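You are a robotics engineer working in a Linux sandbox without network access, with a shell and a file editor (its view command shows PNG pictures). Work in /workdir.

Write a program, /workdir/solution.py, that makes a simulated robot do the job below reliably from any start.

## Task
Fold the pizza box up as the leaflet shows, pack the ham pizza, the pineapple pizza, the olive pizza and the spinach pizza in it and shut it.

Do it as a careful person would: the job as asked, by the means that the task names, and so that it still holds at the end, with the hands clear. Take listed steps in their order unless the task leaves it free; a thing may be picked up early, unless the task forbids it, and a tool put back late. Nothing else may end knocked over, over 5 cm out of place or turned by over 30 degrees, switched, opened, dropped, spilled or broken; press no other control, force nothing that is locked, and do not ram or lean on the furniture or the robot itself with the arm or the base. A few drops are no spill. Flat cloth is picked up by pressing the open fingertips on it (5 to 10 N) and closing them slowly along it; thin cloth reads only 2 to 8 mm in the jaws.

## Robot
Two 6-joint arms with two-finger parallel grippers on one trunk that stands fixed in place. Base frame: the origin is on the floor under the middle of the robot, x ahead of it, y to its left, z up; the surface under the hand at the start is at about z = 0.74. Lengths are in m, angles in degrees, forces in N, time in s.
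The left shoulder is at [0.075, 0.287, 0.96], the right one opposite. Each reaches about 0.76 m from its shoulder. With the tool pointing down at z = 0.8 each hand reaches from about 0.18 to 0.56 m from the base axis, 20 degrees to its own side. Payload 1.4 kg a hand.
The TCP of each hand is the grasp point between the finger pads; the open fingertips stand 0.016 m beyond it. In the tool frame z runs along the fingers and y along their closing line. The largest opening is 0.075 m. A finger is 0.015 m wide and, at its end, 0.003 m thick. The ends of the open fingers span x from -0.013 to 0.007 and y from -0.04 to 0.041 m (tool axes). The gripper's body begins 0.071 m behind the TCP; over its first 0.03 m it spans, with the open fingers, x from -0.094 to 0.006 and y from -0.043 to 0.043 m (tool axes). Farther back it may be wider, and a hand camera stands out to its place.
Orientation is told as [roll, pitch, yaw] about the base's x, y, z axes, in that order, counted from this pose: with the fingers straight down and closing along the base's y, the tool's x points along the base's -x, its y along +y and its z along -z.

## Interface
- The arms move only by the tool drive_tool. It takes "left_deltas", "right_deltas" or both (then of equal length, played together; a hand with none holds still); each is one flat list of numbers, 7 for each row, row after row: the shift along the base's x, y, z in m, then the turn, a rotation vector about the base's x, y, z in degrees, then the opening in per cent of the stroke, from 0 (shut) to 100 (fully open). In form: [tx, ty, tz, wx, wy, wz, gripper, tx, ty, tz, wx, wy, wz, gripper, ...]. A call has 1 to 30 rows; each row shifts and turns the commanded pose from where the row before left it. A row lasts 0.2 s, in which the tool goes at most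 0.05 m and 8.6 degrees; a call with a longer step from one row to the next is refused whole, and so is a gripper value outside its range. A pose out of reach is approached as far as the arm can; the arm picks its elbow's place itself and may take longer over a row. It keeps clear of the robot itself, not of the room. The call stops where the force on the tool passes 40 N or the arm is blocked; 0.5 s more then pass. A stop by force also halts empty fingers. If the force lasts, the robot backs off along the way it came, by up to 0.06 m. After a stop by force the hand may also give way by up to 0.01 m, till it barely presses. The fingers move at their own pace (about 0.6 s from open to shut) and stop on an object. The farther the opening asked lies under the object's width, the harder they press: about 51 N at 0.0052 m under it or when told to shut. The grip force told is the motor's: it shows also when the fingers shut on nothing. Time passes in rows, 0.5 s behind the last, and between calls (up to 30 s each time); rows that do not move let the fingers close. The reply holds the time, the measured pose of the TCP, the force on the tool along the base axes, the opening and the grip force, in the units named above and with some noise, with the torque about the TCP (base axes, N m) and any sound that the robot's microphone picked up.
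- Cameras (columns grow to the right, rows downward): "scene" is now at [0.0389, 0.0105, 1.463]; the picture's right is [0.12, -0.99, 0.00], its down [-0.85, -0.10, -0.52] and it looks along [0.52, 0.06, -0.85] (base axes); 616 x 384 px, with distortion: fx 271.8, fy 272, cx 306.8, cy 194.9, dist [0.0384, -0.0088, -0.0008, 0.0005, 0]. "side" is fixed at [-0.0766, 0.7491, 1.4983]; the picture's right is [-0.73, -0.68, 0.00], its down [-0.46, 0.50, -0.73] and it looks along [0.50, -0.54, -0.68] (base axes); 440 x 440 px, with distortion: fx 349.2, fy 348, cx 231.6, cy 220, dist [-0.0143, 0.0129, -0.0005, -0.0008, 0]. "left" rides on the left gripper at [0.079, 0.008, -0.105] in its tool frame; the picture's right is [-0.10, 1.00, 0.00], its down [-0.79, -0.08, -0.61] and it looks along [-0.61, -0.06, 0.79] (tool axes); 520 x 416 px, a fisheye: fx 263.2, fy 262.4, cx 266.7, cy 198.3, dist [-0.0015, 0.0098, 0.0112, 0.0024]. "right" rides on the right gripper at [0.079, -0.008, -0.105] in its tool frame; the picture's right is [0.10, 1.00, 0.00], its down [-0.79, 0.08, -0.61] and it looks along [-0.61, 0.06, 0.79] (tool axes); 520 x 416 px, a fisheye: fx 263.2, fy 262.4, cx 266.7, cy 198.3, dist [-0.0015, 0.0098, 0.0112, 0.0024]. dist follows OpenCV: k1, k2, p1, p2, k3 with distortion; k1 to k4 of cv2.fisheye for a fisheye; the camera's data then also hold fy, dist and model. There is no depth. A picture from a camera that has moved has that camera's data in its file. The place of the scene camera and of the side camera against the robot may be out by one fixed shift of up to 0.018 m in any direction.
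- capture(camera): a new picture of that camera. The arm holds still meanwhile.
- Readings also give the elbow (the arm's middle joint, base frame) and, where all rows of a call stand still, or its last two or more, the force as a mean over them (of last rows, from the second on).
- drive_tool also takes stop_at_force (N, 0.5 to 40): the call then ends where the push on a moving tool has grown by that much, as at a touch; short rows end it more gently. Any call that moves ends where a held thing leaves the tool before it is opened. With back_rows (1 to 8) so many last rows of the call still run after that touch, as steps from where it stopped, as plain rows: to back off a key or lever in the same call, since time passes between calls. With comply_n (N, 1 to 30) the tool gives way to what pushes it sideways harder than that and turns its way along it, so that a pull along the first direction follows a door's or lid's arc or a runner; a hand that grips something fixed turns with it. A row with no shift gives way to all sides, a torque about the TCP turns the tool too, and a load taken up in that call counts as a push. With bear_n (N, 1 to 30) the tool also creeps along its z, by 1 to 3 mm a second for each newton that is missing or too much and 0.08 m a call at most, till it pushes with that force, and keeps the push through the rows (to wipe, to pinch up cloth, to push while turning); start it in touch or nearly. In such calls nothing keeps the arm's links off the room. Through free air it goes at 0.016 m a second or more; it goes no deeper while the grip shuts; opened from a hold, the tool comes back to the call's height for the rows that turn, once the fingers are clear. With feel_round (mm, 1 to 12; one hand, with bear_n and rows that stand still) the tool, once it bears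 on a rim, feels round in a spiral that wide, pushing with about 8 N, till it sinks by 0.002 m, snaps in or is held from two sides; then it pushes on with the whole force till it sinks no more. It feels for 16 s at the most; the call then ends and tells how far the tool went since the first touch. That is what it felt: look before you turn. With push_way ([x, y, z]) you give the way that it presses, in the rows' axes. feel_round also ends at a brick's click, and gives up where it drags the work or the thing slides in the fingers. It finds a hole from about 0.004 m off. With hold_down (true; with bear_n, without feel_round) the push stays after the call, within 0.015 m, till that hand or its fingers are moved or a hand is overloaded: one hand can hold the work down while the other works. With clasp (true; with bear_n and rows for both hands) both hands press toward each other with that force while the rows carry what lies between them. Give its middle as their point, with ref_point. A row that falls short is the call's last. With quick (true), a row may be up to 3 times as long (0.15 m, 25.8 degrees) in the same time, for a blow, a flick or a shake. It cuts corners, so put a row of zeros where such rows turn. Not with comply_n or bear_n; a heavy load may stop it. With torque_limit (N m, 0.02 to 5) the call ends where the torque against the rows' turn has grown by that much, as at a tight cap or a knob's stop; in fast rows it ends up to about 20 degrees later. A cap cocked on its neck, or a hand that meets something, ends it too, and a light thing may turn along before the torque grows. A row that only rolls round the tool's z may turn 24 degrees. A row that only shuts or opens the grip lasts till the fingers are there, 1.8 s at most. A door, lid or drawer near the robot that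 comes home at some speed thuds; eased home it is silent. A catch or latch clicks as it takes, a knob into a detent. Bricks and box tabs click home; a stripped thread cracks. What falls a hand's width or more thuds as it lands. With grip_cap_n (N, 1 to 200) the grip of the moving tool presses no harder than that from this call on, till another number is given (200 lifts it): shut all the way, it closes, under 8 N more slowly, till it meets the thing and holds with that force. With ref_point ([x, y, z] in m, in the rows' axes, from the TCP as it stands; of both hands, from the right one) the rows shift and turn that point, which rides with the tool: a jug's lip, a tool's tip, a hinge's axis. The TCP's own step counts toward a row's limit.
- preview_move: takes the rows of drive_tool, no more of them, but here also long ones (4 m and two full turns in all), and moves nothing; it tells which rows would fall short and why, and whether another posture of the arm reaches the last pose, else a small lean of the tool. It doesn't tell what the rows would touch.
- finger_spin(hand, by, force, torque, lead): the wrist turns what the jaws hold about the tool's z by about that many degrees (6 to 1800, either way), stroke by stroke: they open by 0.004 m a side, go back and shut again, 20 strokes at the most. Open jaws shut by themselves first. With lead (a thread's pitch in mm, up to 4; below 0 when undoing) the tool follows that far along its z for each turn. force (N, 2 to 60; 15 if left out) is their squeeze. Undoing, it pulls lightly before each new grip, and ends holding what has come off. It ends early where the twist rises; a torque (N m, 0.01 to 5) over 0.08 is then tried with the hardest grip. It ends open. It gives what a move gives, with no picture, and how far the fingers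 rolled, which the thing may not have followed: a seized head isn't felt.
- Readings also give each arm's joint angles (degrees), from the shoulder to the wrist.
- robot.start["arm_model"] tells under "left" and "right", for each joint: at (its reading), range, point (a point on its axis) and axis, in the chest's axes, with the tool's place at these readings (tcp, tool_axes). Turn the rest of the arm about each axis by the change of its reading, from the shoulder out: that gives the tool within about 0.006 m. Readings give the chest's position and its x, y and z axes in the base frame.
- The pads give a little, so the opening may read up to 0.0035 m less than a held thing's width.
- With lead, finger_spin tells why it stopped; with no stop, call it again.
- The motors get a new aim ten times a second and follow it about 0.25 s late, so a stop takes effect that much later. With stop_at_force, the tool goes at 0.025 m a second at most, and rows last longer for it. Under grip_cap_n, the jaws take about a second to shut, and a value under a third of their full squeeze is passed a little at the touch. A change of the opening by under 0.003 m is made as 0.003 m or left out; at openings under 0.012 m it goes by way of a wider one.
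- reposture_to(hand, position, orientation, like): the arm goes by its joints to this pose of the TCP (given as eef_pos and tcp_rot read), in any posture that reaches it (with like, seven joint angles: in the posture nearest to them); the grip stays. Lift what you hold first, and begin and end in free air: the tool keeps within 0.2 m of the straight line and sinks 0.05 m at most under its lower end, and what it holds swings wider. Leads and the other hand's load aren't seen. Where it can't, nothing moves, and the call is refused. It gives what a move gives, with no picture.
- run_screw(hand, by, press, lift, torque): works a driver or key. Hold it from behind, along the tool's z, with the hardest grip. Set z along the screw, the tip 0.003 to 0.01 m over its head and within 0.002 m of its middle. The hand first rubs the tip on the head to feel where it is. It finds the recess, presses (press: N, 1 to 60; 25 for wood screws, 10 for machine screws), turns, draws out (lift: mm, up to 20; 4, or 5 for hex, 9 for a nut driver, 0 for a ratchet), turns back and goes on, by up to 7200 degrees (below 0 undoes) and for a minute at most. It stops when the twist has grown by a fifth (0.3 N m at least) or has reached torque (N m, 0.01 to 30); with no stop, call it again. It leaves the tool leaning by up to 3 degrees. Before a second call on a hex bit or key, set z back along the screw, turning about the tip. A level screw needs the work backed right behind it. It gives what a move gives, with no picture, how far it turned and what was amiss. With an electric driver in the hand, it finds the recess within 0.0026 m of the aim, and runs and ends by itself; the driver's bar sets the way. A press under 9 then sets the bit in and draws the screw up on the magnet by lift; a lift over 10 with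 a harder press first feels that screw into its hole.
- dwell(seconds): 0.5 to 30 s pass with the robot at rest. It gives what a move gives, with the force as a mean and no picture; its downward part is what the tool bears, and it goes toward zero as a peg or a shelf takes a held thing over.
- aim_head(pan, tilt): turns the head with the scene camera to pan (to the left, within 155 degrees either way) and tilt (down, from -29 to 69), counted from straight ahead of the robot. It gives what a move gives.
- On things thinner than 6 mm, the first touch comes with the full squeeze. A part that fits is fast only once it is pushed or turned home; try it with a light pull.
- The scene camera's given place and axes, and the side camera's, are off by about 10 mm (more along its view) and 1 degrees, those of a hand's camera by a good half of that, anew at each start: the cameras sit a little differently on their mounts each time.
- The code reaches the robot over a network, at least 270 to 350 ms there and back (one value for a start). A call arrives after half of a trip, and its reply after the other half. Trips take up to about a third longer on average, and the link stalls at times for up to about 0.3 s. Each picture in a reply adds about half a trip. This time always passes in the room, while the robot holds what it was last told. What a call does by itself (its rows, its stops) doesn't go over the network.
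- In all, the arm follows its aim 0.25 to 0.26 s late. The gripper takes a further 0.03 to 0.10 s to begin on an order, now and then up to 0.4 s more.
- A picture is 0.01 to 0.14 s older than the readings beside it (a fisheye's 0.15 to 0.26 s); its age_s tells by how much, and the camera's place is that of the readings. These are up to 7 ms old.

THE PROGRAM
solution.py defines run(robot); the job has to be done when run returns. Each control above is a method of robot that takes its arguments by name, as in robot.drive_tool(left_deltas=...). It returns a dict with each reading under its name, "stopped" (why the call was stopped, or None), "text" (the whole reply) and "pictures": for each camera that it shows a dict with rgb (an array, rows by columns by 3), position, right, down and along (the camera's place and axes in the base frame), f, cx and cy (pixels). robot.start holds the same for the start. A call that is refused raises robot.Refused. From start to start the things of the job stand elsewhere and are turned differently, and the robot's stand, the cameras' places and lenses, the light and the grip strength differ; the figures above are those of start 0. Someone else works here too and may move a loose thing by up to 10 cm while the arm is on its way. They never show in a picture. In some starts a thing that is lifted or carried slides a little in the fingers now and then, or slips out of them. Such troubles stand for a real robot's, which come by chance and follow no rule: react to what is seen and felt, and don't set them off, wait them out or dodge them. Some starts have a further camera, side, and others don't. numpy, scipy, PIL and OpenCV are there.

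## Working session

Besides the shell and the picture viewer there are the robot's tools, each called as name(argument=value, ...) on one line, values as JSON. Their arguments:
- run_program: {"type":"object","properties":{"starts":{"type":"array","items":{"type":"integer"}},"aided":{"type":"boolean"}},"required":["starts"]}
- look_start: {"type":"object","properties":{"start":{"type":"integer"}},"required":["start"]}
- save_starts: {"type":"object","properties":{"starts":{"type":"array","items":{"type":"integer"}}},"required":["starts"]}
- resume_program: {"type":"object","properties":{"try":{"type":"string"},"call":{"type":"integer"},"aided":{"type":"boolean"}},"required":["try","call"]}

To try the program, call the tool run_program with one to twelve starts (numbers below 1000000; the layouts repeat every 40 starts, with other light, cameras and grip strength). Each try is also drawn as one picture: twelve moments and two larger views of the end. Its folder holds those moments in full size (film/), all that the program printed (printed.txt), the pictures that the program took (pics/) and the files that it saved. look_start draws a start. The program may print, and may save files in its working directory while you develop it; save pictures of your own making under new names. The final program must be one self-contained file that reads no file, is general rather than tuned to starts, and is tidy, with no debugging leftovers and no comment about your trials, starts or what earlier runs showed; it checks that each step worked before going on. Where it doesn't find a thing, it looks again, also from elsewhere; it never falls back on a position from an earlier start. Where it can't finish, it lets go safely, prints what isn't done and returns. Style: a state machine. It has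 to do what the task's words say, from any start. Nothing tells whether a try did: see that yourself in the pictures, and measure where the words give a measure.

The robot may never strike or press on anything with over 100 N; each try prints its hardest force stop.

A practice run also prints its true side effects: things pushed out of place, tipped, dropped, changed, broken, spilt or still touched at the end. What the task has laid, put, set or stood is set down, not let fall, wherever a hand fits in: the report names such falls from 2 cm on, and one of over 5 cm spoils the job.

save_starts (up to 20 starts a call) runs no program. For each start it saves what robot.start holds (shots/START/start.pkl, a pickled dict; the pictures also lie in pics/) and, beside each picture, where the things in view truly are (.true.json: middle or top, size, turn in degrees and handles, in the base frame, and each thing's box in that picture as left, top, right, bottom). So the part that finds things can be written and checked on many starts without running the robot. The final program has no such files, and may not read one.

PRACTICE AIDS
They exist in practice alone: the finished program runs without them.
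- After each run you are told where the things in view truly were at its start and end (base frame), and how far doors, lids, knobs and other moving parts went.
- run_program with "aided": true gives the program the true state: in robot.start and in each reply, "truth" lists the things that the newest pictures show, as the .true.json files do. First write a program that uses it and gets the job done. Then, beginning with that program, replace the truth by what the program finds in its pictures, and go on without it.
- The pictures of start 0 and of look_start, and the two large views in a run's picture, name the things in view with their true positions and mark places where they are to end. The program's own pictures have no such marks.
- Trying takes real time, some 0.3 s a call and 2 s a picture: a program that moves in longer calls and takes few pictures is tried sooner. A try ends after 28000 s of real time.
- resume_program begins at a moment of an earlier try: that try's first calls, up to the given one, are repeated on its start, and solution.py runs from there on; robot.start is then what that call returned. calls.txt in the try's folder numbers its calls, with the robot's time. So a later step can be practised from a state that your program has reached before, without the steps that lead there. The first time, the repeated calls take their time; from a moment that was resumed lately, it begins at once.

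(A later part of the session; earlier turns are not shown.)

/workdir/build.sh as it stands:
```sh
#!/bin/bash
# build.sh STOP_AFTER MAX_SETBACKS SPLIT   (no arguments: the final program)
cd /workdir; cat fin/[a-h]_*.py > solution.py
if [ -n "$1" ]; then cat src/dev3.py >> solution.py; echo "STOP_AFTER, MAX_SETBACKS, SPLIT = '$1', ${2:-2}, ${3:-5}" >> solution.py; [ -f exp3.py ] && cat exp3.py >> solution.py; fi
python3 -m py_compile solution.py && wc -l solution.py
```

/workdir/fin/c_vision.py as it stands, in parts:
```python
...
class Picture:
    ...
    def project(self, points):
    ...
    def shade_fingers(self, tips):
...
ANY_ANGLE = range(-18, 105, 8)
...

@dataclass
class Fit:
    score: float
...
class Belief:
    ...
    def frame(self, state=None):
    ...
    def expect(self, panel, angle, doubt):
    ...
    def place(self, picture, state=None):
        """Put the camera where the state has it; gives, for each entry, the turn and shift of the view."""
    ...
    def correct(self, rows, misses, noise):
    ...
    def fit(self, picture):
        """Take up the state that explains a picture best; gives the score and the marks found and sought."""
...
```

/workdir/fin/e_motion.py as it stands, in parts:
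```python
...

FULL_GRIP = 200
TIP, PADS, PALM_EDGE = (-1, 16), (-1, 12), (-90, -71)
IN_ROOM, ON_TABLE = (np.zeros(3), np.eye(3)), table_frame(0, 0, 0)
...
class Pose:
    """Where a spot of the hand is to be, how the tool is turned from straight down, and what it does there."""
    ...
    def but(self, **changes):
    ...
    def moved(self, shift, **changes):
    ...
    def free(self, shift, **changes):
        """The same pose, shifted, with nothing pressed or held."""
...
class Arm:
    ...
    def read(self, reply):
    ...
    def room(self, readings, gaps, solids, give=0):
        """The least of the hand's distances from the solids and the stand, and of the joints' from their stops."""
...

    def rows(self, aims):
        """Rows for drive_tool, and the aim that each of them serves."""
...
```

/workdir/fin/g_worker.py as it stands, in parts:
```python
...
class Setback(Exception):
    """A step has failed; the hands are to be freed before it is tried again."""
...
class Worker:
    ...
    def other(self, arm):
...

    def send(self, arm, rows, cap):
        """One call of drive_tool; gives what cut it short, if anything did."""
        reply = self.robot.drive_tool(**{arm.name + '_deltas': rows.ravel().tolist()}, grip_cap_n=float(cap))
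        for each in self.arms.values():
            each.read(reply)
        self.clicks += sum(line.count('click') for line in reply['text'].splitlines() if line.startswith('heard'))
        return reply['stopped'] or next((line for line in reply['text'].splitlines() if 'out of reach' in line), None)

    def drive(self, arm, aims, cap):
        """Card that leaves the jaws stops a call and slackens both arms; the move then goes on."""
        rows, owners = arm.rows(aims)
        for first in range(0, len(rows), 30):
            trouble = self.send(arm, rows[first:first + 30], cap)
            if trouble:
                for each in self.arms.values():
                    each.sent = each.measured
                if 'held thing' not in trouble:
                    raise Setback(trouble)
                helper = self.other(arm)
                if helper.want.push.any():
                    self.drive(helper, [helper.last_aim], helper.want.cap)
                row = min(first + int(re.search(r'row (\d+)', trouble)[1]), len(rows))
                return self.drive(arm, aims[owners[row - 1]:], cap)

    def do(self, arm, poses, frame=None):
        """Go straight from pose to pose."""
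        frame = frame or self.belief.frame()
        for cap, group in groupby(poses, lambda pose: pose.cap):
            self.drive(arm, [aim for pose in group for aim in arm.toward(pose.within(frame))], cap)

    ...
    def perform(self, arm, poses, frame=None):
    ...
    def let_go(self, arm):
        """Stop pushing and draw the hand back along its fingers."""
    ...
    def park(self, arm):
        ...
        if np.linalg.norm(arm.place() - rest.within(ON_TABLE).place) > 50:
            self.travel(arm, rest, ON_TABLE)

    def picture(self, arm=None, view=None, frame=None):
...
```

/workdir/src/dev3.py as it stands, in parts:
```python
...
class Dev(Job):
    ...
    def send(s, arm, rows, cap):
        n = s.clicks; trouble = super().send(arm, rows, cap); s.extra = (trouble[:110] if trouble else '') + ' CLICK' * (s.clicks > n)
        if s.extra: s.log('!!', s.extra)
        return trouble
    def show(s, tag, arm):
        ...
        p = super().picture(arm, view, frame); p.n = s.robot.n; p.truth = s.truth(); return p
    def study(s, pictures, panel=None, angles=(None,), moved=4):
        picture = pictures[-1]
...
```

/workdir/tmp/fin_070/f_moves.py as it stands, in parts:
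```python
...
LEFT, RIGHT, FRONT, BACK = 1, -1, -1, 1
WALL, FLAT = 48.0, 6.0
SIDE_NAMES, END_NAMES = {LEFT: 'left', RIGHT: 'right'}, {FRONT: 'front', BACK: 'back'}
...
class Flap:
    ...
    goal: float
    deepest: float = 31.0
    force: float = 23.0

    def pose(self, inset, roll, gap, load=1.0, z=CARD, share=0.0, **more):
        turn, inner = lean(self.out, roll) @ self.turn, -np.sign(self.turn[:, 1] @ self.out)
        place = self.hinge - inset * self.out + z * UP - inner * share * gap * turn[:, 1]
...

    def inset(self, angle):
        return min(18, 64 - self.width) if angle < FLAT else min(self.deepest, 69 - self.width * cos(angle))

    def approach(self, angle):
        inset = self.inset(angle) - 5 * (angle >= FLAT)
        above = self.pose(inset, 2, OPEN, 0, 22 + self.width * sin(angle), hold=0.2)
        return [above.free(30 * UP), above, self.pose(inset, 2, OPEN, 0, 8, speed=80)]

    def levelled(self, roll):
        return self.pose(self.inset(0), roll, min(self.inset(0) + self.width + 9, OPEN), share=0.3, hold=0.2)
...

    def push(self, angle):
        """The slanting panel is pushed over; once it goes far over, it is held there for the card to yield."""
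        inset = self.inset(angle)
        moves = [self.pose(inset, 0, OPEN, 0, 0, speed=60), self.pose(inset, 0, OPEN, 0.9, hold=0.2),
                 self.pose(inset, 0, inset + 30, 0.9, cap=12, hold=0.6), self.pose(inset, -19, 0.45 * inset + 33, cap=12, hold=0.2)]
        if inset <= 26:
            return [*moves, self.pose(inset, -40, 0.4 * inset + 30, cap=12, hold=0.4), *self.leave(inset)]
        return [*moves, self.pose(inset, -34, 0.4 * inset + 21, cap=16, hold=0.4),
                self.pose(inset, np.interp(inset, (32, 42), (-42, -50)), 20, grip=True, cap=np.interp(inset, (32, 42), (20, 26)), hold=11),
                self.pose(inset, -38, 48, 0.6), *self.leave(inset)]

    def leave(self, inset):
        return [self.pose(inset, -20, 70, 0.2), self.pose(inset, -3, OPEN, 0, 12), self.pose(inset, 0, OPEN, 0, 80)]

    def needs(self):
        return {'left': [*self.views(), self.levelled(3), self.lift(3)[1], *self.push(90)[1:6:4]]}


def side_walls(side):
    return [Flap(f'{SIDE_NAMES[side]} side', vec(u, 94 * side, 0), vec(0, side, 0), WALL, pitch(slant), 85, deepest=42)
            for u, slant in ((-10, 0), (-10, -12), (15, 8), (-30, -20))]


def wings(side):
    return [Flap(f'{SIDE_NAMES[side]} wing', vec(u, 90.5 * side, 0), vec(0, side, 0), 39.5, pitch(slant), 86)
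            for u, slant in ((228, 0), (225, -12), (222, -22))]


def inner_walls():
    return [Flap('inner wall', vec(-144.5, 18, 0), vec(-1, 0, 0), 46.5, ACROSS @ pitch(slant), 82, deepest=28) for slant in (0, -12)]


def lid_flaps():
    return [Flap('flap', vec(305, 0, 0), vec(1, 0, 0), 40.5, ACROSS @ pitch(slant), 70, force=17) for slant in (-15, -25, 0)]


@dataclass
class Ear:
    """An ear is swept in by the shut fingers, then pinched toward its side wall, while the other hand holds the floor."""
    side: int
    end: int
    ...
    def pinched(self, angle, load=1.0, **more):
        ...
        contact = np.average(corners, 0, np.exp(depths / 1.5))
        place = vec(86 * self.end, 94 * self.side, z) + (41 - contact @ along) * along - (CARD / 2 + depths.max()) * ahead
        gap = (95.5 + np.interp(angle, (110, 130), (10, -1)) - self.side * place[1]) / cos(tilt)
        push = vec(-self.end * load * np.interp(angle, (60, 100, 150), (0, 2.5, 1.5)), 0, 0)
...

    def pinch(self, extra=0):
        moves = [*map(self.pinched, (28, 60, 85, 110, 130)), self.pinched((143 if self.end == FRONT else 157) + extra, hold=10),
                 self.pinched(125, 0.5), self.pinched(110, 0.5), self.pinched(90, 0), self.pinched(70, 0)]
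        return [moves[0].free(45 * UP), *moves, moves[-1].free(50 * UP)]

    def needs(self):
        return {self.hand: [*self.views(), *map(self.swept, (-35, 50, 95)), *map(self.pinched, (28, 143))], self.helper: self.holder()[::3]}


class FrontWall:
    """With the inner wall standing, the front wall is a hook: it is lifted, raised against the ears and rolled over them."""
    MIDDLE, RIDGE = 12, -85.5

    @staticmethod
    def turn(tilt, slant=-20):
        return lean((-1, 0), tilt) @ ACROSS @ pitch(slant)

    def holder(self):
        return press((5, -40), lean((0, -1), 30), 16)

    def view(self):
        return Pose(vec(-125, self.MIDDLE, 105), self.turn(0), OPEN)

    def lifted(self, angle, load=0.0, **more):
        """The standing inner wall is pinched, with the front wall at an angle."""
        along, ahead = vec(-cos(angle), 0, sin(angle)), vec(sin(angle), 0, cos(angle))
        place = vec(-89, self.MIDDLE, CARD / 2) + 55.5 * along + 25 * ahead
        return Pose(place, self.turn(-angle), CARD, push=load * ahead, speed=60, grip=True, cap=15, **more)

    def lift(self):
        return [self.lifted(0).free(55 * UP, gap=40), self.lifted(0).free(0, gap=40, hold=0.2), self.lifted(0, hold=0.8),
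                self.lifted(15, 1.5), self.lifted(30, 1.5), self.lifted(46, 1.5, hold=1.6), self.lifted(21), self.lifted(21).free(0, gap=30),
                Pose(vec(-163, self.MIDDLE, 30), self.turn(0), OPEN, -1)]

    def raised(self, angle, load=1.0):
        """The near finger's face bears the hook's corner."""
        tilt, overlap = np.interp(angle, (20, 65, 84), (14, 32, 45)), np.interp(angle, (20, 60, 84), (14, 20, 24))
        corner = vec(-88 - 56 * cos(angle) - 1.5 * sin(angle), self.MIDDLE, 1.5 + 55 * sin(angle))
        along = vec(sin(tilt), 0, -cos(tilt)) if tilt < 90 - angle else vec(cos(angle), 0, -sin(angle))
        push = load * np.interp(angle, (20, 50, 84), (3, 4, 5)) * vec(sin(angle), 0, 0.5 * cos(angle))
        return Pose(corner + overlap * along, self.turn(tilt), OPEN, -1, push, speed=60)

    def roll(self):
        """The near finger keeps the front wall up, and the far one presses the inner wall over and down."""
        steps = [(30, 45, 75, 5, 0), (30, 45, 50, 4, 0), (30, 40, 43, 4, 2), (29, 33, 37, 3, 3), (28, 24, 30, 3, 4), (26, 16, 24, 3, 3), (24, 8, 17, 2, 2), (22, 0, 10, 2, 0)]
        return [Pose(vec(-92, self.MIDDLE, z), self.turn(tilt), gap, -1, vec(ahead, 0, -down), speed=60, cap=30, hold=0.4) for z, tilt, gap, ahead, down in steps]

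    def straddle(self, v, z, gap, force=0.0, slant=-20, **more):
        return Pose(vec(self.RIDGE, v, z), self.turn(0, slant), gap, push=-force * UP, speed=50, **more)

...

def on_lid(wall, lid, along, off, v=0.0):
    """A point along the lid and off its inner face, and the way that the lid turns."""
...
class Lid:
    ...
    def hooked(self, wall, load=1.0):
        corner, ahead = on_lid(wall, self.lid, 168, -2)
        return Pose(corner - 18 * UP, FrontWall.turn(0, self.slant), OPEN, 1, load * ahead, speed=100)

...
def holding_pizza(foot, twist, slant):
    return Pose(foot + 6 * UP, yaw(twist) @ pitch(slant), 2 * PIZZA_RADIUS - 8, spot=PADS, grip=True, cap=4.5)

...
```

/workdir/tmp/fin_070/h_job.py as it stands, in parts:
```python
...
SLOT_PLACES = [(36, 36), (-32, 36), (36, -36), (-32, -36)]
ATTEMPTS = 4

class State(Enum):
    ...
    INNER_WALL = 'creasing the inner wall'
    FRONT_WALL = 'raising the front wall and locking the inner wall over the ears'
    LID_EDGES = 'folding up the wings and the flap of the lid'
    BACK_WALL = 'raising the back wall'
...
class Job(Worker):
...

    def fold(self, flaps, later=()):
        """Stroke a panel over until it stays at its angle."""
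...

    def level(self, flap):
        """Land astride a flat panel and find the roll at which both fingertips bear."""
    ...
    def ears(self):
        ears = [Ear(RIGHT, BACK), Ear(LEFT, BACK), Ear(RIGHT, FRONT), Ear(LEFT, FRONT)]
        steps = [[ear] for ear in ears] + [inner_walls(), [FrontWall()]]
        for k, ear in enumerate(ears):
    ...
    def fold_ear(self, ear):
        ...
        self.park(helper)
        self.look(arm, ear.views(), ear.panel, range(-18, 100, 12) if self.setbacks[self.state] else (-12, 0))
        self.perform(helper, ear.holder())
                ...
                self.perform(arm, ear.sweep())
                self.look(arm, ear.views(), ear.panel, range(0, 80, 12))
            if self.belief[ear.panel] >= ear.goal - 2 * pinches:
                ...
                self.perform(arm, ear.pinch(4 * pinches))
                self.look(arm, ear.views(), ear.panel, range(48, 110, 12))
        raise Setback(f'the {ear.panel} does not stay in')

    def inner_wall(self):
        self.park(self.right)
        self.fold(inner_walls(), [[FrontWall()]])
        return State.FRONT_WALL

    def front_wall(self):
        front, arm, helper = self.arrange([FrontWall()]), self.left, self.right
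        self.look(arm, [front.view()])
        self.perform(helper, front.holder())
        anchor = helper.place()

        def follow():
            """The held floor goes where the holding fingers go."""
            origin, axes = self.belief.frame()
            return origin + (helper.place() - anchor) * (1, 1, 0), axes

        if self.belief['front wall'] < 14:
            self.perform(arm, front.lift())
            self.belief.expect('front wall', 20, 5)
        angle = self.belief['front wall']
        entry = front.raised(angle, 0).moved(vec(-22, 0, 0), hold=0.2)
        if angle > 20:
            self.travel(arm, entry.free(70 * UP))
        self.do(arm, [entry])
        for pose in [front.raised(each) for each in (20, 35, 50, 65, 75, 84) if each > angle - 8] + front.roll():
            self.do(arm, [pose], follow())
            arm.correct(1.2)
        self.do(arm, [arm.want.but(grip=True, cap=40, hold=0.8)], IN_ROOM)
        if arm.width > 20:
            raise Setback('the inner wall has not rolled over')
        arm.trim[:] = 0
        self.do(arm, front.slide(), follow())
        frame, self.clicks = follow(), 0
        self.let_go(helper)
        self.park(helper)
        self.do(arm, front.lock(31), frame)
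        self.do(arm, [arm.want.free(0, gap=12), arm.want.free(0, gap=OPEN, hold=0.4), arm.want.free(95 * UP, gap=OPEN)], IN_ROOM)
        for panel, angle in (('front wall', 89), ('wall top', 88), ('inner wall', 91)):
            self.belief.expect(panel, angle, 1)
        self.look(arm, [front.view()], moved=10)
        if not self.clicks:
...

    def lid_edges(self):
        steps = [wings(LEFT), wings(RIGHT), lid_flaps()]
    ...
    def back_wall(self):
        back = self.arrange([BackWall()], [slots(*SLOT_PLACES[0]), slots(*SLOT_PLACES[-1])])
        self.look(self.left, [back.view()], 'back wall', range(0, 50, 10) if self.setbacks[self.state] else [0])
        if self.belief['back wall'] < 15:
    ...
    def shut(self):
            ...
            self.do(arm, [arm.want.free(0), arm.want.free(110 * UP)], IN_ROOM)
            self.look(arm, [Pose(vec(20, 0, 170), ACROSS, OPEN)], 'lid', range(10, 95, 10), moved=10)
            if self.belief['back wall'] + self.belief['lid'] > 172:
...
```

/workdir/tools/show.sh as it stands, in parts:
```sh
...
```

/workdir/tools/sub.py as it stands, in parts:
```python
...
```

```bash
cd /workdir && grep -l "out of reach" runs/*/printed.txt | tr '\n' ' '; echo; grep -h "out of reach" runs/0[0-5]*/printed.txt | cut -c1-400 | head -5; grep -n "out of reach" -B6 -A12 runs/070_start18/dev.txt runs/070_start7/dev.txt | cut -d/ -f3- | cut -c1-140 | head -50
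```

```text
runs/017_start0/printed.txt runs/022_start0/printed.txt runs/024_start0/printed.txt runs/025_start0/printed.txt runs/026_start0/printed.txt runs/027_start0/printed.txt runs/032_start0/printed.txt runs/048_start0/printed.txt runs/056_start0/printed.txt runs/060_start0/printed.txt runs/061_start0/printed.txt runs/062_start0/printed.txt runs/070_start2/printed.txt runs/070_start33/printed.txt runs/070_start7/printed.txt 
43 roll-35 R[-62 -89 10] e[-2 -3 7] F[-8 -11 -3] M[-1 0 0] w48 MISS 0.105 | 373 143 741 -1 ls=73 ['right hand out of reach, approached as far as the arm can: row 1 (row 1: joint 4 at its end (1 is at the shoulder); short by 0.029 m and 6.0 degrees)']
86 land L[-151 -1 114] e[-25 -1 111] F[0 0 -3] M[0 -1 0] w71/0 | 375 141 741 -1 lbe=82 lfe=80 ls=64 rbe=84 rfe=76 rs=64 ["left hand out of reach, approached as far as the arm can: row 1 (row 1: the arm would meet the robot's body; short by 0.013 m and 0.0 degrees)"]
94 touch L[-135 -23 136] e[52 -26 135] F[4 -3 1] M[0 -1 -1] w60/0 | 374 138 741 -1  ['left hand out of reach, approached as far as the arm can: row 2 (row 2: the arm would meet the other arm; short by 0.005 m and 1.0 degrees)']
STOP None ["left hand out of reach, approached as far as the arm can: row 5 (row 5: the arm would meet the robot's body; short by 0.013 m and 3.0 degrees)"]
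STOP None ["left hand out of reach, approached as far as the arm can: row 6 (row 6: the arm would meet the robot's body; short by 0.009 m and 1.0 degrees)"]
dev.txt-166-209 do R[124 -75 69] e[0 6 -1] F[1 1 3] w0/45 |  rbe=45
dev.txt-167-210 go R[137 -44 112] e[-4 -14 7] F[0 2 -2] w75/0 |  
dev.txt-168-213 go R[100 -83 100] e[3 -2 -5] F[-8 -10 0] w75/0 |  
dev.txt-169-215 SEE 215 right right back ear sh 0.82 0.63 a=51 err [-0.9 -1.8  0.9] rs+3 lfe+9 rfe+46 lbe+10 rbe+6 fw+3 1.9s
dev.txt-170-216 go R[138 -82 78] e[1 -1 3] F[-1 0 -3] w24/0 |  
dev.txt-171-217 do R[138 -82 33] e[1 0 3] F[-1 -1 -3] w24/0 |  
dev.txt:172:218 !! right hand out of reach, approached as far as the arm can: row 10 (row 10: the arm would meet the robot's body
dev.txt-173-218 SETBACK
dev.txt-174-219 do L[16 69 72] e[13 12 -18] F[0 1 1] w0/45 |  rs=85 rbe=160
dev.txt-175-220 go L[-73 239 223] e[2 9 -17] F[0 2 4] w75/0 |  
dev.txt:176:221 !! right hand out of reach, approached as far as the arm can: row 4 (row 4: the arm would meet the robot's body; 
dev.txt-177-222 do R[43 -81 132] e[-2 9 13] F[0 2 3] w59/0 | 270 220 -10 rbe=93
dev.txt-178-223 go R[82 -671 254] e[-7 4 14] F[-5 1 -3] w75/0 |  
dev.txt-179-226 SEE 226 scene  sh 0.85 err [6.7 3.5 0.7] rs+9 lfe+9 rfe+46 lbe+10 rbe-42 fw+3 0.2s
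dev.txt-180-227 CHECKPOINT EARS
dev.txt-181-227 ARRANGE Ear right back ear 0 room -1
dev.txt-182-228 go R[130 -43 104] e[-16 -19 -1] F[6 10 1] w75/0 |  
dev.txt-183-231 go R[101 -75 100] e[-1 -1 -5] F[-8 -11 0] w75/0 |  
dev.txt-184-233 SEE 233 right right back ear sh 0.91 1.00 a=91 err [ 0.6 -1.1  0.5] rs+10 lfe+9 rfe+46 lbe+9 fw+3 3.0s
dev.txt-185-234 go L[-4 77 91] e[-4 5 7] F[-1 -2 -4] w0/46 |  
dev.txt-186-235 do L[-2 42 19] e[-3 4 7] F[0 -1 -2] w0/45 |  
dev.txt-187-236 do L[2 37 2] e[2 3 -1] F[1 -3 -14] w0/45 |  
dev.txt-188-237 do L[13 79 91] e[13 5 1] F[0 1 3] w0/45 |  
```

```bash
cd /workdir && python3 - <<'EOF'
import sys; sys.path.insert(0,'tools')
from sub import *
between('g',"    def send(self","    def do(self",'''    def send(self, arm, rows, cap):
        """One call of drive_tool; gives what stopped it, and how far it fell short."""
        reply = self.robot.drive_tool(**{arm.name + '_deltas': rows.ravel().tolist()}, grip_cap_n=float(cap))
        for each in self.arms.values():
            each.read(reply)
        self.clicks += sum(line.count('click') for line in reply['text'].splitlines() if line.startswith('heard'))
        return reply['stopped'], [1000 * float(short) for short in re.findall(r'short by ([\\d.]+) m', reply['text'])]

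    def drive(self, arm, aims, cap):
        """A stop slackens both arms, falling short only one; the move goes on if no harm was done."""
        rows, owners = arm.rows(aims)
        for first in range(0, len(rows), 30):
            stop, short = self.send(arm, rows[first:first + 30], cap)
            for each in self.arms.values() if stop else [arm] * bool(short):
                each.sent = each.measured
            if stop and ('held thing' not in stop or cap == PIZZA_GRIP):
                raise Setback(stop)
            if max(short, default=0) > 8:
                raise Setback(f'the {arm.name} hand falls short')
            if stop:
                helper = self.other(arm)
                if helper.want.push.any():
                    self.drive(helper, [helper.last_aim], helper.want.cap)
                row = min(first + int(re.search(r'row (\\d+)', stop)[1]), len(rows))
                return self.drive(arm, aims[owners[row - 1]:], cap)
            if short and len(rows) > first + 30:
                return self.drive(arm, aims[owners[first + 30]:], cap)

''')
sub('g',"            self.travel(arm, rest, ON_TABLE)\n","            self.travel(arm, rest.but(hold=0.2), ON_TABLE)\n            arm.realign()\n")
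sub('e',"    def rows(self, aims):",'''    def realign(self):
        """In free air the arm follows its commands, so a wide gap means that count of them has been lost."""
        expected = self.chain.forward(self.read_joints + SAG + FRICTION * self.lead)[:2]
        if np.linalg.norm(expected[0] - self.sent[0]) > 14:
            self.sent = expected

    def rows(self, aims):''')
sub('e',"FULL_GRIP = 200\n","FULL_GRIP, PIZZA_GRIP = 200, 4.5\n")
sub('f',"grip=True, cap=4.5)","grip=True, cap=PIZZA_GRIP)")
# ---- flaps
between('f',"    deepest: float = 31.0","    def pose(self, inset",'''    deepest: float = 31.0
    roll: float = 42.0
    force: float = 23.0

''')
between('f',"    def inset(self, angle):","    def levelled(",'''    def inset(self, angle):
        return min(18, 64 - self.width) if angle < FLAT else min(self.deepest, 69 - self.width * cos(angle), 19 + 0.35 * angle)

    def approach(self, angle):
        inset = self.inset(angle) - 5
        above = self.pose(inset, 2, OPEN, 0, 22 + self.width * sin(angle), hold=0.2)
        return [above.free(40 * UP), above, self.pose(inset, 2, OPEN, 0, 8, speed=80)]

''')
between('f',"    def push(self, angle):","@dataclass\nclass Ear:",'''    def push(self, angle):
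        """The inner finger lands, and the outer one pushes the slanting panel over."""
        inset, roll = self.inset(angle), np.interp(angle, (10, 30), (0, -8))
        return [self.pose(inset, roll, OPEN, 0, 0, speed=60), self.pose(inset, roll, OPEN, 0.9, hold=0.2),
                *self.stroke(inset, roll, angle), *self.leave(inset)]

    def stroke(self, inset, roll, angle):
        """A panel that is steep enough goes far over, and is held there for the card to yield."""
        cap = 0.52 * self.force
        moves = [self.pose(inset, roll - 2, inset + 30, 0.9, cap=cap, hold=0.6), self.pose(inset, -19, 0.45 * inset + 33, cap=cap, hold=0.2)]
        if angle < STEEP:
            return [*moves, self.pose(inset, -40, 0.4 * inset + 30, cap=cap, hold=0.4)]
        return [*moves, self.pose(inset, -34, 0.4 * inset + 21, cap=16, hold=0.4), self.pose(inset, -42, 20, 0.9, grip=True, cap=20, hold=0.6),
                self.pose(inset, -self.roll, 20, 0.8, grip=True, cap=20, hold=11), self.pose(inset, -38, 48, 0.6)]

    def leave(self, inset):
        return [self.pose(inset, -20, 70, 0.2), self.pose(inset, -3, OPEN, 0, 12), self.pose(inset, 0, OPEN, 0, 90)]

    def needs(self):
        return {'left': [*self.views(), self.levelled(3), self.lift(3)[1], *self.stroke(self.inset(60), 0, 60)[-4::2]]}


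class Hook(Flap):
    """The front wall, with the inner wall standing on it, may not go past the upright."""

    def stroke(self, inset, roll, angle):
        return [self.pose(inset, roll - 2, inset + 40, 0.9, cap=12, hold=0.6), self.pose(inset, -22, inset + 40, cap=12, hold=0.2),
                self.pose(inset, -45, 0.7 * inset + 47, cap=12, hold=3), self.pose(inset, -35, 68, 0.6)]


def side_walls(side):
    return [Flap(f'{SIDE_NAMES[side]} side', vec(u, 94 * side, 0), vec(0, side, 0), WALL, pitch(slant), 85, roll=51)
            for u, slant in ((-10, 0), (-10, -12), (15, 8), (-30, -20))]


def wings(side):
    return [Flap(f'{SIDE_NAMES[side]} wing', vec(u, 90.5 * side, 0), vec(0, side, 0), 39.5, pitch(slant), 86)
            for u, slant in ((228, 0), (225, -12), (222, -22))]


def inner_walls():
    return [Flap('inner wall', vec(-144.5, 18, 0), vec(-1, 0, 0), 46.5, ACROSS @ pitch(slant), 83, deepest=28, roll=48) for slant in (0, -12)]


def hooks():
    return [Hook('front wall', vec(-89, 12, 0), vec(-1, 0, 0), 57, ACROSS @ pitch(-20), 30)]


def lid_flaps():
    return [Flap('flap', vec(305, 0, 0), vec(1, 0, 0), 40.5, ACROSS @ pitch(slant), 70, force=17) for slant in (-15, -25, 0)]


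''')
sub('f',"WALL, FLAT = 48.0, 6.0","WALL, FLAT, STEEP = 48.0, 6.0, 27.0")
# ---- ears
sub('f',"place = vec(86 * self.end, 94 * self.side, z) + (41","place = vec(86 * self.end, np.interp(angle, (90, 140), (95, 98.5)) * self.side, z) + (41")
sub('f',"np.interp(angle, (110, 130), (10, -1))","np.interp(angle, (115, 140), (13, 5))")
between('f',"    def pinch(self, extra=0):","class FrontWall:",'''    def pinch(self, extra=0):
        deepest = self.pinched((143 if self.end == FRONT else 157) + extra, hold=10)
        clear = deepest.free(vec(0, self.side * (deepest.gap + 4 - OPEN), 0), gap=OPEN, speed=60, hold=0.2)
        return [self.pinched(28).free(45 * UP), *map(self.pinched, (28, 60, 85, 110, 130)), deepest, clear, clear.free(55 * UP)]

    def needs(self):
        return {self.hand: [*self.views(), *map(self.swept, (-35, 50, 95)), *self.pinch()[1::5]], self.helper: self.holder()[::3]}


''')
# ---- front wall
between('f',"class FrontWall:","def on_lid(",'''class FrontWall:
    """The creased front wall is raised against the ears, and the inner wall is rolled over them."""
    ASIDE, RIDGE = 48, -85.5

    @staticmethod
    def turn(tilt, slant=-15):
        return lean((-1, 0), tilt) @ ACROSS @ pitch(slant)

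    def holder(self):
        return press((-5, -28), lean((0, -1), 27), 16)

    def view(self):
        return Pose(vec(-125, 12, 105), self.turn(0), OPEN)

    def raised(self, angle, rest):
        """The near finger bears the wall: at first its top corner, then its face."""
        tilt, overlap = np.interp(angle, (20, 65, 84), (22, 36, 45)), np.interp(angle, (20, 60, 84), (18, 24, 27))
        corner = vec(-88 - 56 * cos(angle) - 1.5 * sin(angle), self.ASIDE, 1.5 + 55 * sin(angle))
        along = vec(sin(tilt), 0, -cos(tilt)) if tilt < 90 - angle else vec(cos(angle), 0, -sin(angle))
        push = np.interp(angle, (rest, 84), (0, 6)) * vec(sin(angle), 0, 0.3 * cos(angle))
        return Pose(corner + overlap * along, self.turn(tilt), OPEN, -1, push, speed=60, hold=0.2)

    def roll(self):
        """The near finger keeps the front wall up, and the far one presses the inner wall over and down."""
        steps = [(29, 45, 75, 6, 0), (29, 45, 50, 5, 1), (29, 40, 43, 4, 3), (28, 33, 37, 3, 5), (27, 24, 30, 3, 6), (25, 16, 25, 3, 7), (22, 8, 20, 2, 8), (18, 0, 16, 1, 9)]
        return [Pose(vec(-92, self.ASIDE, z), self.turn(tilt), gap, -1, vec(ahead, 0, -down), speed=60, cap=30, hold=0.4) for z, tilt, gap, ahead, down in steps]

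    def straddle(self, gap, force, slant=-15, **more):
        """The fingertips stand on either side of the double wall."""
        return Pose(vec(self.RIDGE, self.ASIDE, CARD), self.turn(0, slant), gap, push=-force * UP, speed=50, **more)

    def lock(self, force):
        """The palm's edge presses the ridge down while the jaws bring the tabs over their slots."""
        palm = Pose(vec(self.RIDGE, -65, 54), self.turn(0, 23), 12, push=-20 * UP, spot=PALM_EDGE, speed=50)
        return [self.straddle(14, 10), self.straddle(14, 10, 15), palm,
                palm.but(push=-force * UP, hold=0.6), palm.but(push=-force * UP, grip=True, cap=5, hold=1.4)]

    def needs(self):
        return {'left': [self.view(), self.raised(30, 30), self.roll()[0], self.straddle(20, 20), self.lock(32)[-1]], 'right': self.holder()[::3]}


''')
sub('f',"FrontWall.turn(0, self.slant), OPEN, 1","FrontWall.turn(0, self.slant), OPEN, 1")
# ---- job
sub('h',"ATTEMPTS = 4","ATTEMPTS = 6")
sub('h',"    FRONT_WALL = 'raising the front wall and locking the inner wall over the ears'\n","    FRONT_WALL = 'raising the front wall'\n    LOCK = 'locking the inner wall over the ears'\n")
between('h',"    def fold(self, flaps","    def level(self",'''    def angles(self, *likely):
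        """The angles at which a panel is sought: any, once something has gone wrong."""
        return ANY_ANGLE if self.setbacks[self.state] else likely

    def fold(self, flaps, later=()):
        """Stroke a panel over until it stays at its angle."""
        flap, goal = self.arrange(flaps, later), flaps[0].goal
        self.look(self.left, flap.views(), flap.panel, self.angles(self.belief[flap.panel]))
        for _ in range(8):
            angle = self.belief[flap.panel]
            if angle >= goal:
                return
            if self.room(flap.needs())[0] < 0:
                flap = self.arrange(flaps, later)
            self.perform(self.left, flap.approach(angle))
            self.do(self.left, flap.lift(self.level(flap)) if angle < FLAT else flap.push(angle))
            self.look(self.left, flap.views(), flap.panel, np.arange(2, min(2.5 * angle + 40, 100), 8))
            goal -= 2 * (angle > flap.goal - 12)
        raise Setback(f'the {flap.panel} does not stay up')

''')
sub('h',"steps = [[ear] for ear in ears] + [inner_walls(), [FrontWall()]]","steps = [[ear] for ear in ears] + [inner_walls(), hooks()]")
sub('h',"range(-18, 100, 12) if self.setbacks[self.state] else (-12, 0))","self.angles(-12, -3))")
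sub('h',"range(0, 80, 12))","range(0, 80, 8))")
sub('h',"range(48, 110, 12))","range(44, 110, 8))")
between('h',"    def inner_wall(self):","    def lid_edges(self):",'''    def inner_wall(self):
        self.park(self.right)
        self.fold(inner_walls(), [hooks(), [FrontWall()]])
        return State.FRONT_WALL

    def front_wall(self):
        self.fold(hooks(), [[FrontWall()]])
        return State.LOCK

    def lock(self):
        front, arm, helper = self.arrange([FrontWall()]), self.left, self.right
        self.look(arm, hooks()[0].views(), 'front wall', self.angles(self.belief['front wall']))
        if self.belief['front wall'] > 80:
            return State.LID_EDGES
        self.perform(helper, front.holder())
        anchor = helper.place()

        def follow():
            """The held floor goes where the holding fingers go."""
            origin, axes = self.belief.frame()
            return origin + (helper.place() - anchor) * (1, 1, 0), axes

        rest = self.belief['front wall']
        entry = front.raised(rest, rest).moved(vec(-22, 0, 0))
        self.perform(arm, [entry.free(70 * UP), entry])
        for pose in [front.raised(angle, rest) for angle in np.linspace(rest, 84, 6)] + front.roll():
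            self.do(arm, [pose], follow())
            arm.correct(vec(1, 1, 1, 3, 3, 3))
        for panel, angle in (('front wall', 50), ('wall top', 25), ('inner wall', 87)):
            self.belief.expect(panel, angle, 10)
        if arm.width > 26:
            raise Setback('the inner wall has not rolled over')
        arm.trim[:] = 0
        for gap, force in ((18, 17), (22, 22), (26, 26)):
            self.do(arm, [front.straddle(gap, force, hold=0.8)], follow())
            if arm.place()[2] < TABLE + 9:
                break
        frame, self.clicks = follow(), 0
        self.let_go(helper)
        self.park(helper)
        self.do(arm, front.lock(31), frame)
        self.do(arm, [arm.want.free(0, gap=12), arm.want.free(0, gap=OPEN, hold=0.4), arm.want.free(95 * UP, gap=OPEN)], IN_ROOM)
        if self.clicks:
            for panel, angle in (('wall top', 88), ('inner wall', 91)):
                self.belief.expect(panel, angle, 1)
        self.look(arm, hooks()[0].views(), 'front wall', range(42, 92, 8), moved=10)
        if self.belief['front wall'] < 80:
            raise Setback('the tabs do not hold in their slots')
        return State.LID_EDGES

''')
sub('h',"range(0, 50, 10) if self.setbacks[self.state] else [0])","self.angles(0))")
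sub('h',"range(10, 95, 10)","range(10, 95, 8)")
EOF
python3 - <<'EOF'
import re
s=open('/workdir/src/dev3.py').read()
s=s.replace("""        n = s.clicks; trouble = super().send(arm, rows, cap); s.extra = (trouble[:110] if trouble else '') + ' CLICK' * (s.clicks > n)
        if s.extra: s.log('!!', s.extra)
        return trouble""","""        n = s.clicks; stop, short = super().send(arm, rows, cap)
        s.extra = (stop[:90] if stop else '') + ' CLICK' * (s.clicks - n) + (' '.join(l[-110:] for l in s.last['text'].splitlines() if 'short by' in l))
        if s.extra: s.log('!!', s.extra)
        return stop, short""")
s=s.replace("def study(s, pictures, panel=None, angles=(None,), moved=4)","def study(s, pictures, panel=None, angles=(), moved=4)")
open('/workdir/src/dev3.py','w').write(s)
EOF
grep -n "heard\|click" runs/052_start0/printed.txt | head -5 | cut -c1-200; cat tools/fake.py | head -50
```

```text
1:252 cap5 L[-87 -64 53] e[-4 4 -3] F[5 -2 -34] M[37 2 2] w10/7 | 437 147 741 0 fw=90 iw=100 lbe=94 lfe=90 ls=89 rbe=92 rfe=90 rs=89 wt=81 ['heard: click, click']
"""Kinematic smoke test: perfect tracking, looks stubbed."""
from plan import *
class Fake:
    class Refused(Exception): pass
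    def __init__(s,st):
        s.start=st; s.ch={h:Chain(st['arm_model'][h],np.array(st['chest position'])) for h in HANDS}; s.r={k:v for k,v in st.items()}; s.r['stopped']=None; s.r['text']='heard: click'; s.t=0; s.n=0
        s.cmd={h:[1000*np.array(st[h+'_eef_pos']),Rotation.from_euler('xyz',st[h+'_tcp_rot'],degrees=True).as_matrix()@DOWN] for h in HANDS}; s.q={h:np.array(st[h+'_joint angles'])[JOINTS] for h in HANDS}; s.worst=0
    def drive_tool(s,grip_cap_n=200,**k):
        for h in HANDS:
            if h+'_deltas' not in k: continue
            rows=np.reshape(k[h+'_deltas'],(-1,7)); assert 0<len(rows)<=30; s.t+=0.2*len(rows)+0.9; s.n+=1
            for r in rows:
                assert np.linalg.norm(r[:3])<=0.05 and np.linalg.norm(r[3:6])<=8.6 and 0<=r[6]<=100
                s.cmd[h]=[s.cmd[h][0]+1000*r[:3],rotation(r[3:6])@s.cmd[h][1]]; s.q[h],m=s.ch[h].inverse(*s.cmd[h],s.q[h],limits=s.ch[h].limits); s.worst=max(s.worst,m)
            a=s.job.arms[h]; q=s.q[h] if not a.want.push.any() else a.wanted; p,R,_=s.ch[h].forward(q); q7=np.zeros(7); q7[JOINTS]=q
            s.r.update({h+'_eef_pos':p/1000,h+'_tcp_rot':Rotation.from_matrix(R@DOWN).as_euler('xyz',degrees=True),h+'_joint angles':q7,h+'_width':a.want.gap/1000})
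        return s.r
    def aim_head(s,**k): return s.r
    def dwell(s,**k): return s.r
    def capture(s,camera): s.t+=0.6; return s.r
class J(Job):
    def study(s,picture,panel=None,angles=(None,),moved=4):
        if panel and len(angles)>2: s.belief.expect(panel,min(max(angles)-(25 if max(angles)<85 else 8),90),1)
        return Fit(0,0,0,np.full(15,5.),np.full(15,5.))
    def spot_pizzas(s,picture,middle,reach,base):
        o,A=s.belief.frame()
        if base==CARD: return [(o+A@vec(*p,0))[:2] for p in SLOT_PLACES[:len(s.packed)+1]]
        return [(s.board[0]+s.board[1]@vec(*p,0))[:2] for p in [(45,45),(-45,45),(45,-45),(-45,-45)][len(s.packed):]]
    def step(s):
        old=s.state; Job.step(s); print(old.name,'%ds'%s.robot.t,s.robot.n,'miss %.1f'%s.robot.worst,s.belief.state[:3].round()); s.robot.worst=0
for s in map(int,sys.argv[1:]):
    import vis; l=LAY[s]; vis.find_box=lambda p,b:(l['box'],1); vis.find_board=lambda p:(l['board'],1); vis.find_leaflet=lambda p:(l['leaflet'] if l['sure'] else vec(560,380,0),1)
    Belief.sight_fingertips=lambda *a:True
    r=Fake(pickle.load(open(f'shots/{s}/start.pkl','rb'))); j=r.job=J(r); j.run()
```

```bash
cd /workdir && ./build.sh && cat > tools/t17.py <<'EOF'
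from lk import *
L=[l for l in looks(sys.argv[1]) if l['pics'][0]['cam']=='right' and l['n']>int(sys.argv[2])]
ims=[]
for l in L:
    p=pic_of(l['pics'][0]); b=belief_of(l); b.fit(p); b.place(p); p.shade_fingers(p.project(p.tips)); o,A=b.frame()
    F=find_pizzas(p,o[:2]-110,o[:2]+110,CARD)
    print(l['n'],[(tuple(((q-o[:2])@A[:2,:2]).round().astype(int).tolist()),round(float(s),2)) for q,s in F]); ims.append(p.rgb[:,:,::-1].copy())
mont(ims[-4:],'tmp/a.png',2)
EOF
python3 tools/t17.py 070_start2 680; python3 tools/t17.py 070_start26 690
```

```text
1595 solution.py
684 [((-33, 101), 0.23), ((-107, 70), 0.22), ((-67, 65), 0.19), ((65, 102), 0.19), ((13, 101), 0.19), ((91, -73), 0.17)]
700 [((38, 37), 0.94), ((-1, 63), 0.28), ((-69, 103), 0.26), ((-97, 71), 0.23), ((-24, 101), 0.22), ((-6, 16), 0.21)]
717 [((-30, 37), 0.88), ((39, 37), 0.65), ((-2, 67), 0.35), ((-68, 64), 0.31), ((1, 0), 0.28), ((-73, 17), 0.26)]
750 [((33, -34), 0.96), ((-28, 35), 0.81), ((38, 37), 0.74), ((3, -3), 0.37), ((-62, 59), 0.34), ((46, 97), 0.27)]
767 [((-31, -35), 0.86), ((-31, 37), 0.77), ((33, -33), 0.74), ((23, 24), 0.58), ((0, -10), 0.35), ((4, 60), 0.3)]
694 [((55, 65), 0.28), ((-46, 104), 0.27), ((97, 28), 0.23), ((13, 102), 0.23), ((-65, 65), 0.22), ((64, -56), 0.19)]
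710 [((33, 35), 0.89), ((-5, 64), 0.29), ((63, 65), 0.26), ((-63, 64), 0.26), ((14, 101), 0.23), ((98, 27), 0.23)]
727 [((-31, 36), 0.83), ((34, 36), 0.66), ((-77, 30), 0.37), ((18, -107), 0.3), ((-4, 66), 0.3), ((-35, 103), 0.28)]
744 [((36, -37), 0.88), ((-35, 21), 0.53), ((32, 38), 0.5), ((-67, 62), 0.37), ((-3, -7), 0.34), ((7, -75), 0.31)]
761 [((10, 29), 0.53), ((-38, 109), 0.49), ((20, 96), 0.49), ((-13, -16), 0.47), ((64, -36), 0.4), ((-100, -9), 0.34)]
```

View /workdir/tmp/a.png

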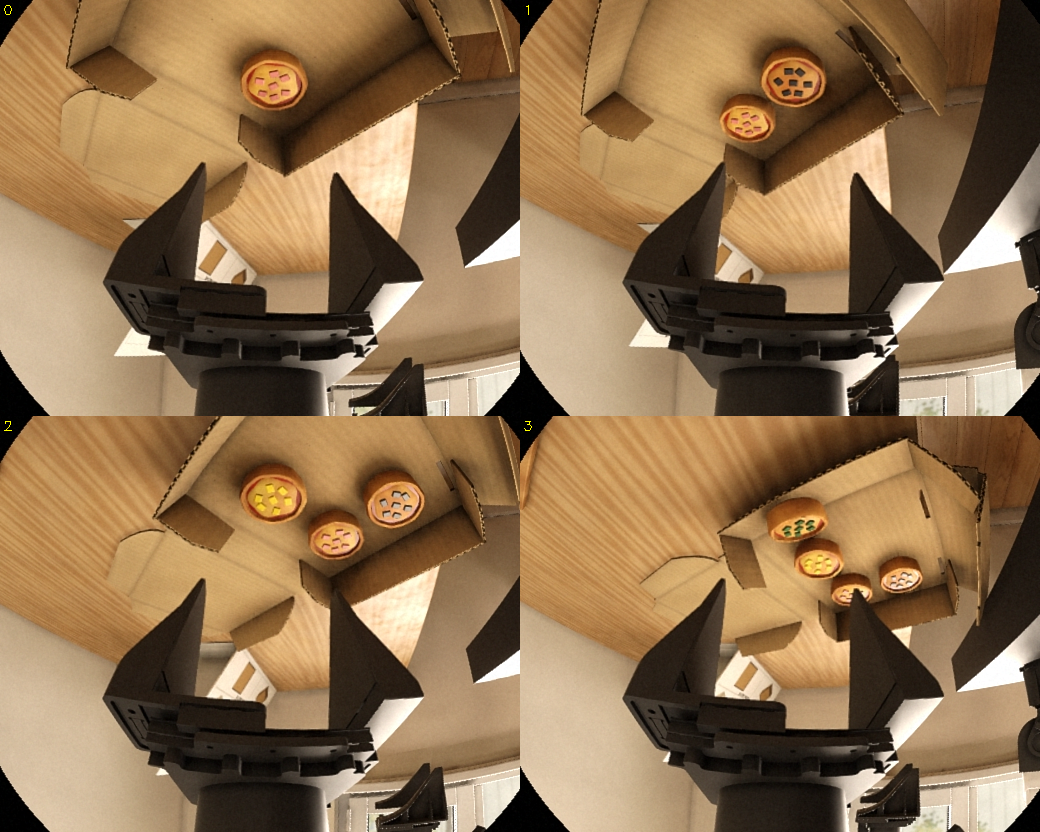

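```bash
cd /workdir && tools/show.sh 070_start26 740 805 go | cut -c1-105
```

```text
740 do R[40 -23 66] e[-5 1 7] F[0 0 -2] w42/7 | 
741 do R[44 -25 12] e[-1 -1 6] F[0 0 -5] w42/6 | 
742 do R[47 -25 107] e[2 -1 -2] F[1 0 4] w75/0 | 
744 SEE right sh 0.90 err [ 1.6 11.9 2.6] 
745 CHECKPOINT PACK
745 ARRANGE Slot 0 room 101
746 go R[81 -348 149] e[-12 -4 -1] F[-4 1 -2] w75/0 | 
749 go R[120 -401 89] e[-1 0 8] F[-3 0 -2] w75/0 | 
752 do R[116 -400 42] e[-9 4 -2] F[8 -3 -1] w75/0 | 
753 do R[109 -400 16] e[-16 4 0] F[10 -4 -4] w75/0 | 
754 do R[112 -400 17] e[-13 4 1] F[4 -3 -1] w45/3 | 
755 do R[111 -400 50] e[-14 4 -26] F[-2 1 2] w42/6 | 
756 go R[4 -104 75] e[-9 -12 -2] F[-2 0 2] w42/5 | 304 158 14 rs=78 rfe=68 fw=33
757 do R[7 -100 62] e[-6 -8 3] F[2 2 -1] w42/6 | 
758 do R[19 -116 14] e[11 1 8] F[-1 1 -5] w42/6 | 300 182 15 rs=13 rfe=61 fw=37 wt=4 iw=81
759 do R[12 -112 111] e[4 4 2] F[1 2 3] w75/0 | rs=30
761 SEE right FAIL err [ 47.6 -63.1 15.6] rs+39 iw-4
761 == PACK 1646s [300 182 15] rs=30 lfe=83 rbe=95 fw=37 iw=80 lw=73
762 go R[-227 -608 249] e[-3 -3 9] F[-3 3 -2] w75/0 | 
763 CHECKPOINT SHUT
763 ARRANGE Lid 0 room 33
764 go L[318 4 52] e[-5 -5 -5] F[11 -4 -1] w75/0 | 
766 SEE left FAIL err [ 47.6 -63.1 15.6] rs+38 iw-4
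767 go L[322 2 67] e[-24 2 -25] F[-6 3 1] w75/0 | 
769 SEE left FAIL err [ 47.6 -63.1 15.6] rs+38 iw-4
769 SETBACK
770 !! left hand out of reach, approached as far as the arm can: row 6 (row 6: joint 4 at its end (1 is a
771 !! left hand out of reach, approached as far as the arm can: row 5 (row 5: joint 4 at its end (1 is a
773 go L[1 287 242] e[-13 3 2] F[5 2 4] w75/0 | 
776 SEE scene sh 0.85 err [-4.3 8. 1.9] rs+40 lfe-3 iw-5 lw+4
777 CHECKPOINT SHUT
777 CARRY [320. 160. 20.] [35. 94. 28.]
778 go L[17 79 114] e[-13 5 1] F[-1 0 -3] w75/0 | 
780 SEE left sh 0.85 err [-6.5 8.9 1.5] rs+36 fw+3 lw+5
781 go L[14 109 84] e[-15 4 1] F[0 1 -2] w40/0 | 
782 do L[12 110 28] e[-17 4 0] F[0 1 -4] w40/0 | 
783 do L[18 106 27] e[-11 1 -1] F[3 -2 -1] w17/0 | 
784 do L[19 106 27] e[-13 3 -1] F[5 -3 -1] w2/20 | 321 152 17 rs=36 iw=78
785 do L[30 101 97] e[-2 -2 4] F[0 -1 3] w27/0 | 
786 go L[21 82 114] e[-12 9 1] F[5 -4 0] w75/0 | 
788 SEE left sh 0.87 err [-5.8 10.1 2.1] rs+29 lfe-3 lw+7
788 ARRANGE Lid 0 room 15
789 go L[288 27 61] e[-15 5 4] F[14 -5 1] w75/0 | 
791 SEE left sh 0.77 err [-4.4 8.8 1.9] rs+27 lfe-3 iw+3 lw+8
792 go L[309 25 29] e[-14 4 4] F[13 -5 0] w75/0 | 
793 do L[304 27 3] e[-20 6 23] F[-8 3 -11] w74/0 | 
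794 do L[2 10 143] e[-11 0 -1] F[-6 4 0] w75/0 | 
796 SEE left lid FAIL err [-4.4 8.8 1.9] rs+27 iw+3 bw+90 lw+8
799 do L[-50 15 43] e[-18 6 -9] F[2 -4 -1] w75/0 | rs=38 fw=30 iw=70
800 do L[-33 -9 169] e[-1 -18 7] F[0 0 3] w75/0 | fw=31
801 go L[5 16 174] e[-14 6 4] F[5 -5 3] w75/0 | 
803 SEE left lid sh 0.64 0.58 a=94 err [-15. 8. 2.2] ls+3 rs+21 fw+12 iw+15 bw+93 lid+95 lw+7
804 go L[-2 327 246] e[-15 9 6] F[-4 -1 -2] w75/0 | 
804 == SHUT 1751s [320 152 17] rs=38 fw=31 iw=70
805 CHECKPOINT DONE
```

```bash
cd /workdir && python3 - <<'EOF'
import sys; sys.path.insert(0,'tools')
from lk import *
run='070_start2'
files=[f for f in sorted(glob.glob(f'runs/{run}/pics/*.png')) if not os.path.basename(f).startswith('000')]
caps=[int(l.split()[0]) for l in open(f'runs/{run}/calls.txt') if 'capture' in l]
F=dict(zip(caps[::-1],files[::-1]))
ns=[721,724,737,754]
mont([cv2.imread(F[n])[:300] for n in ns],'tmp/a.png',2,labels=[str(n) for n in ns])
EOF
grep -i "moved\|someone\|slip" runs/070_start*/printed.txt | cut -c1-200 | head
```

```text
(no output)
```

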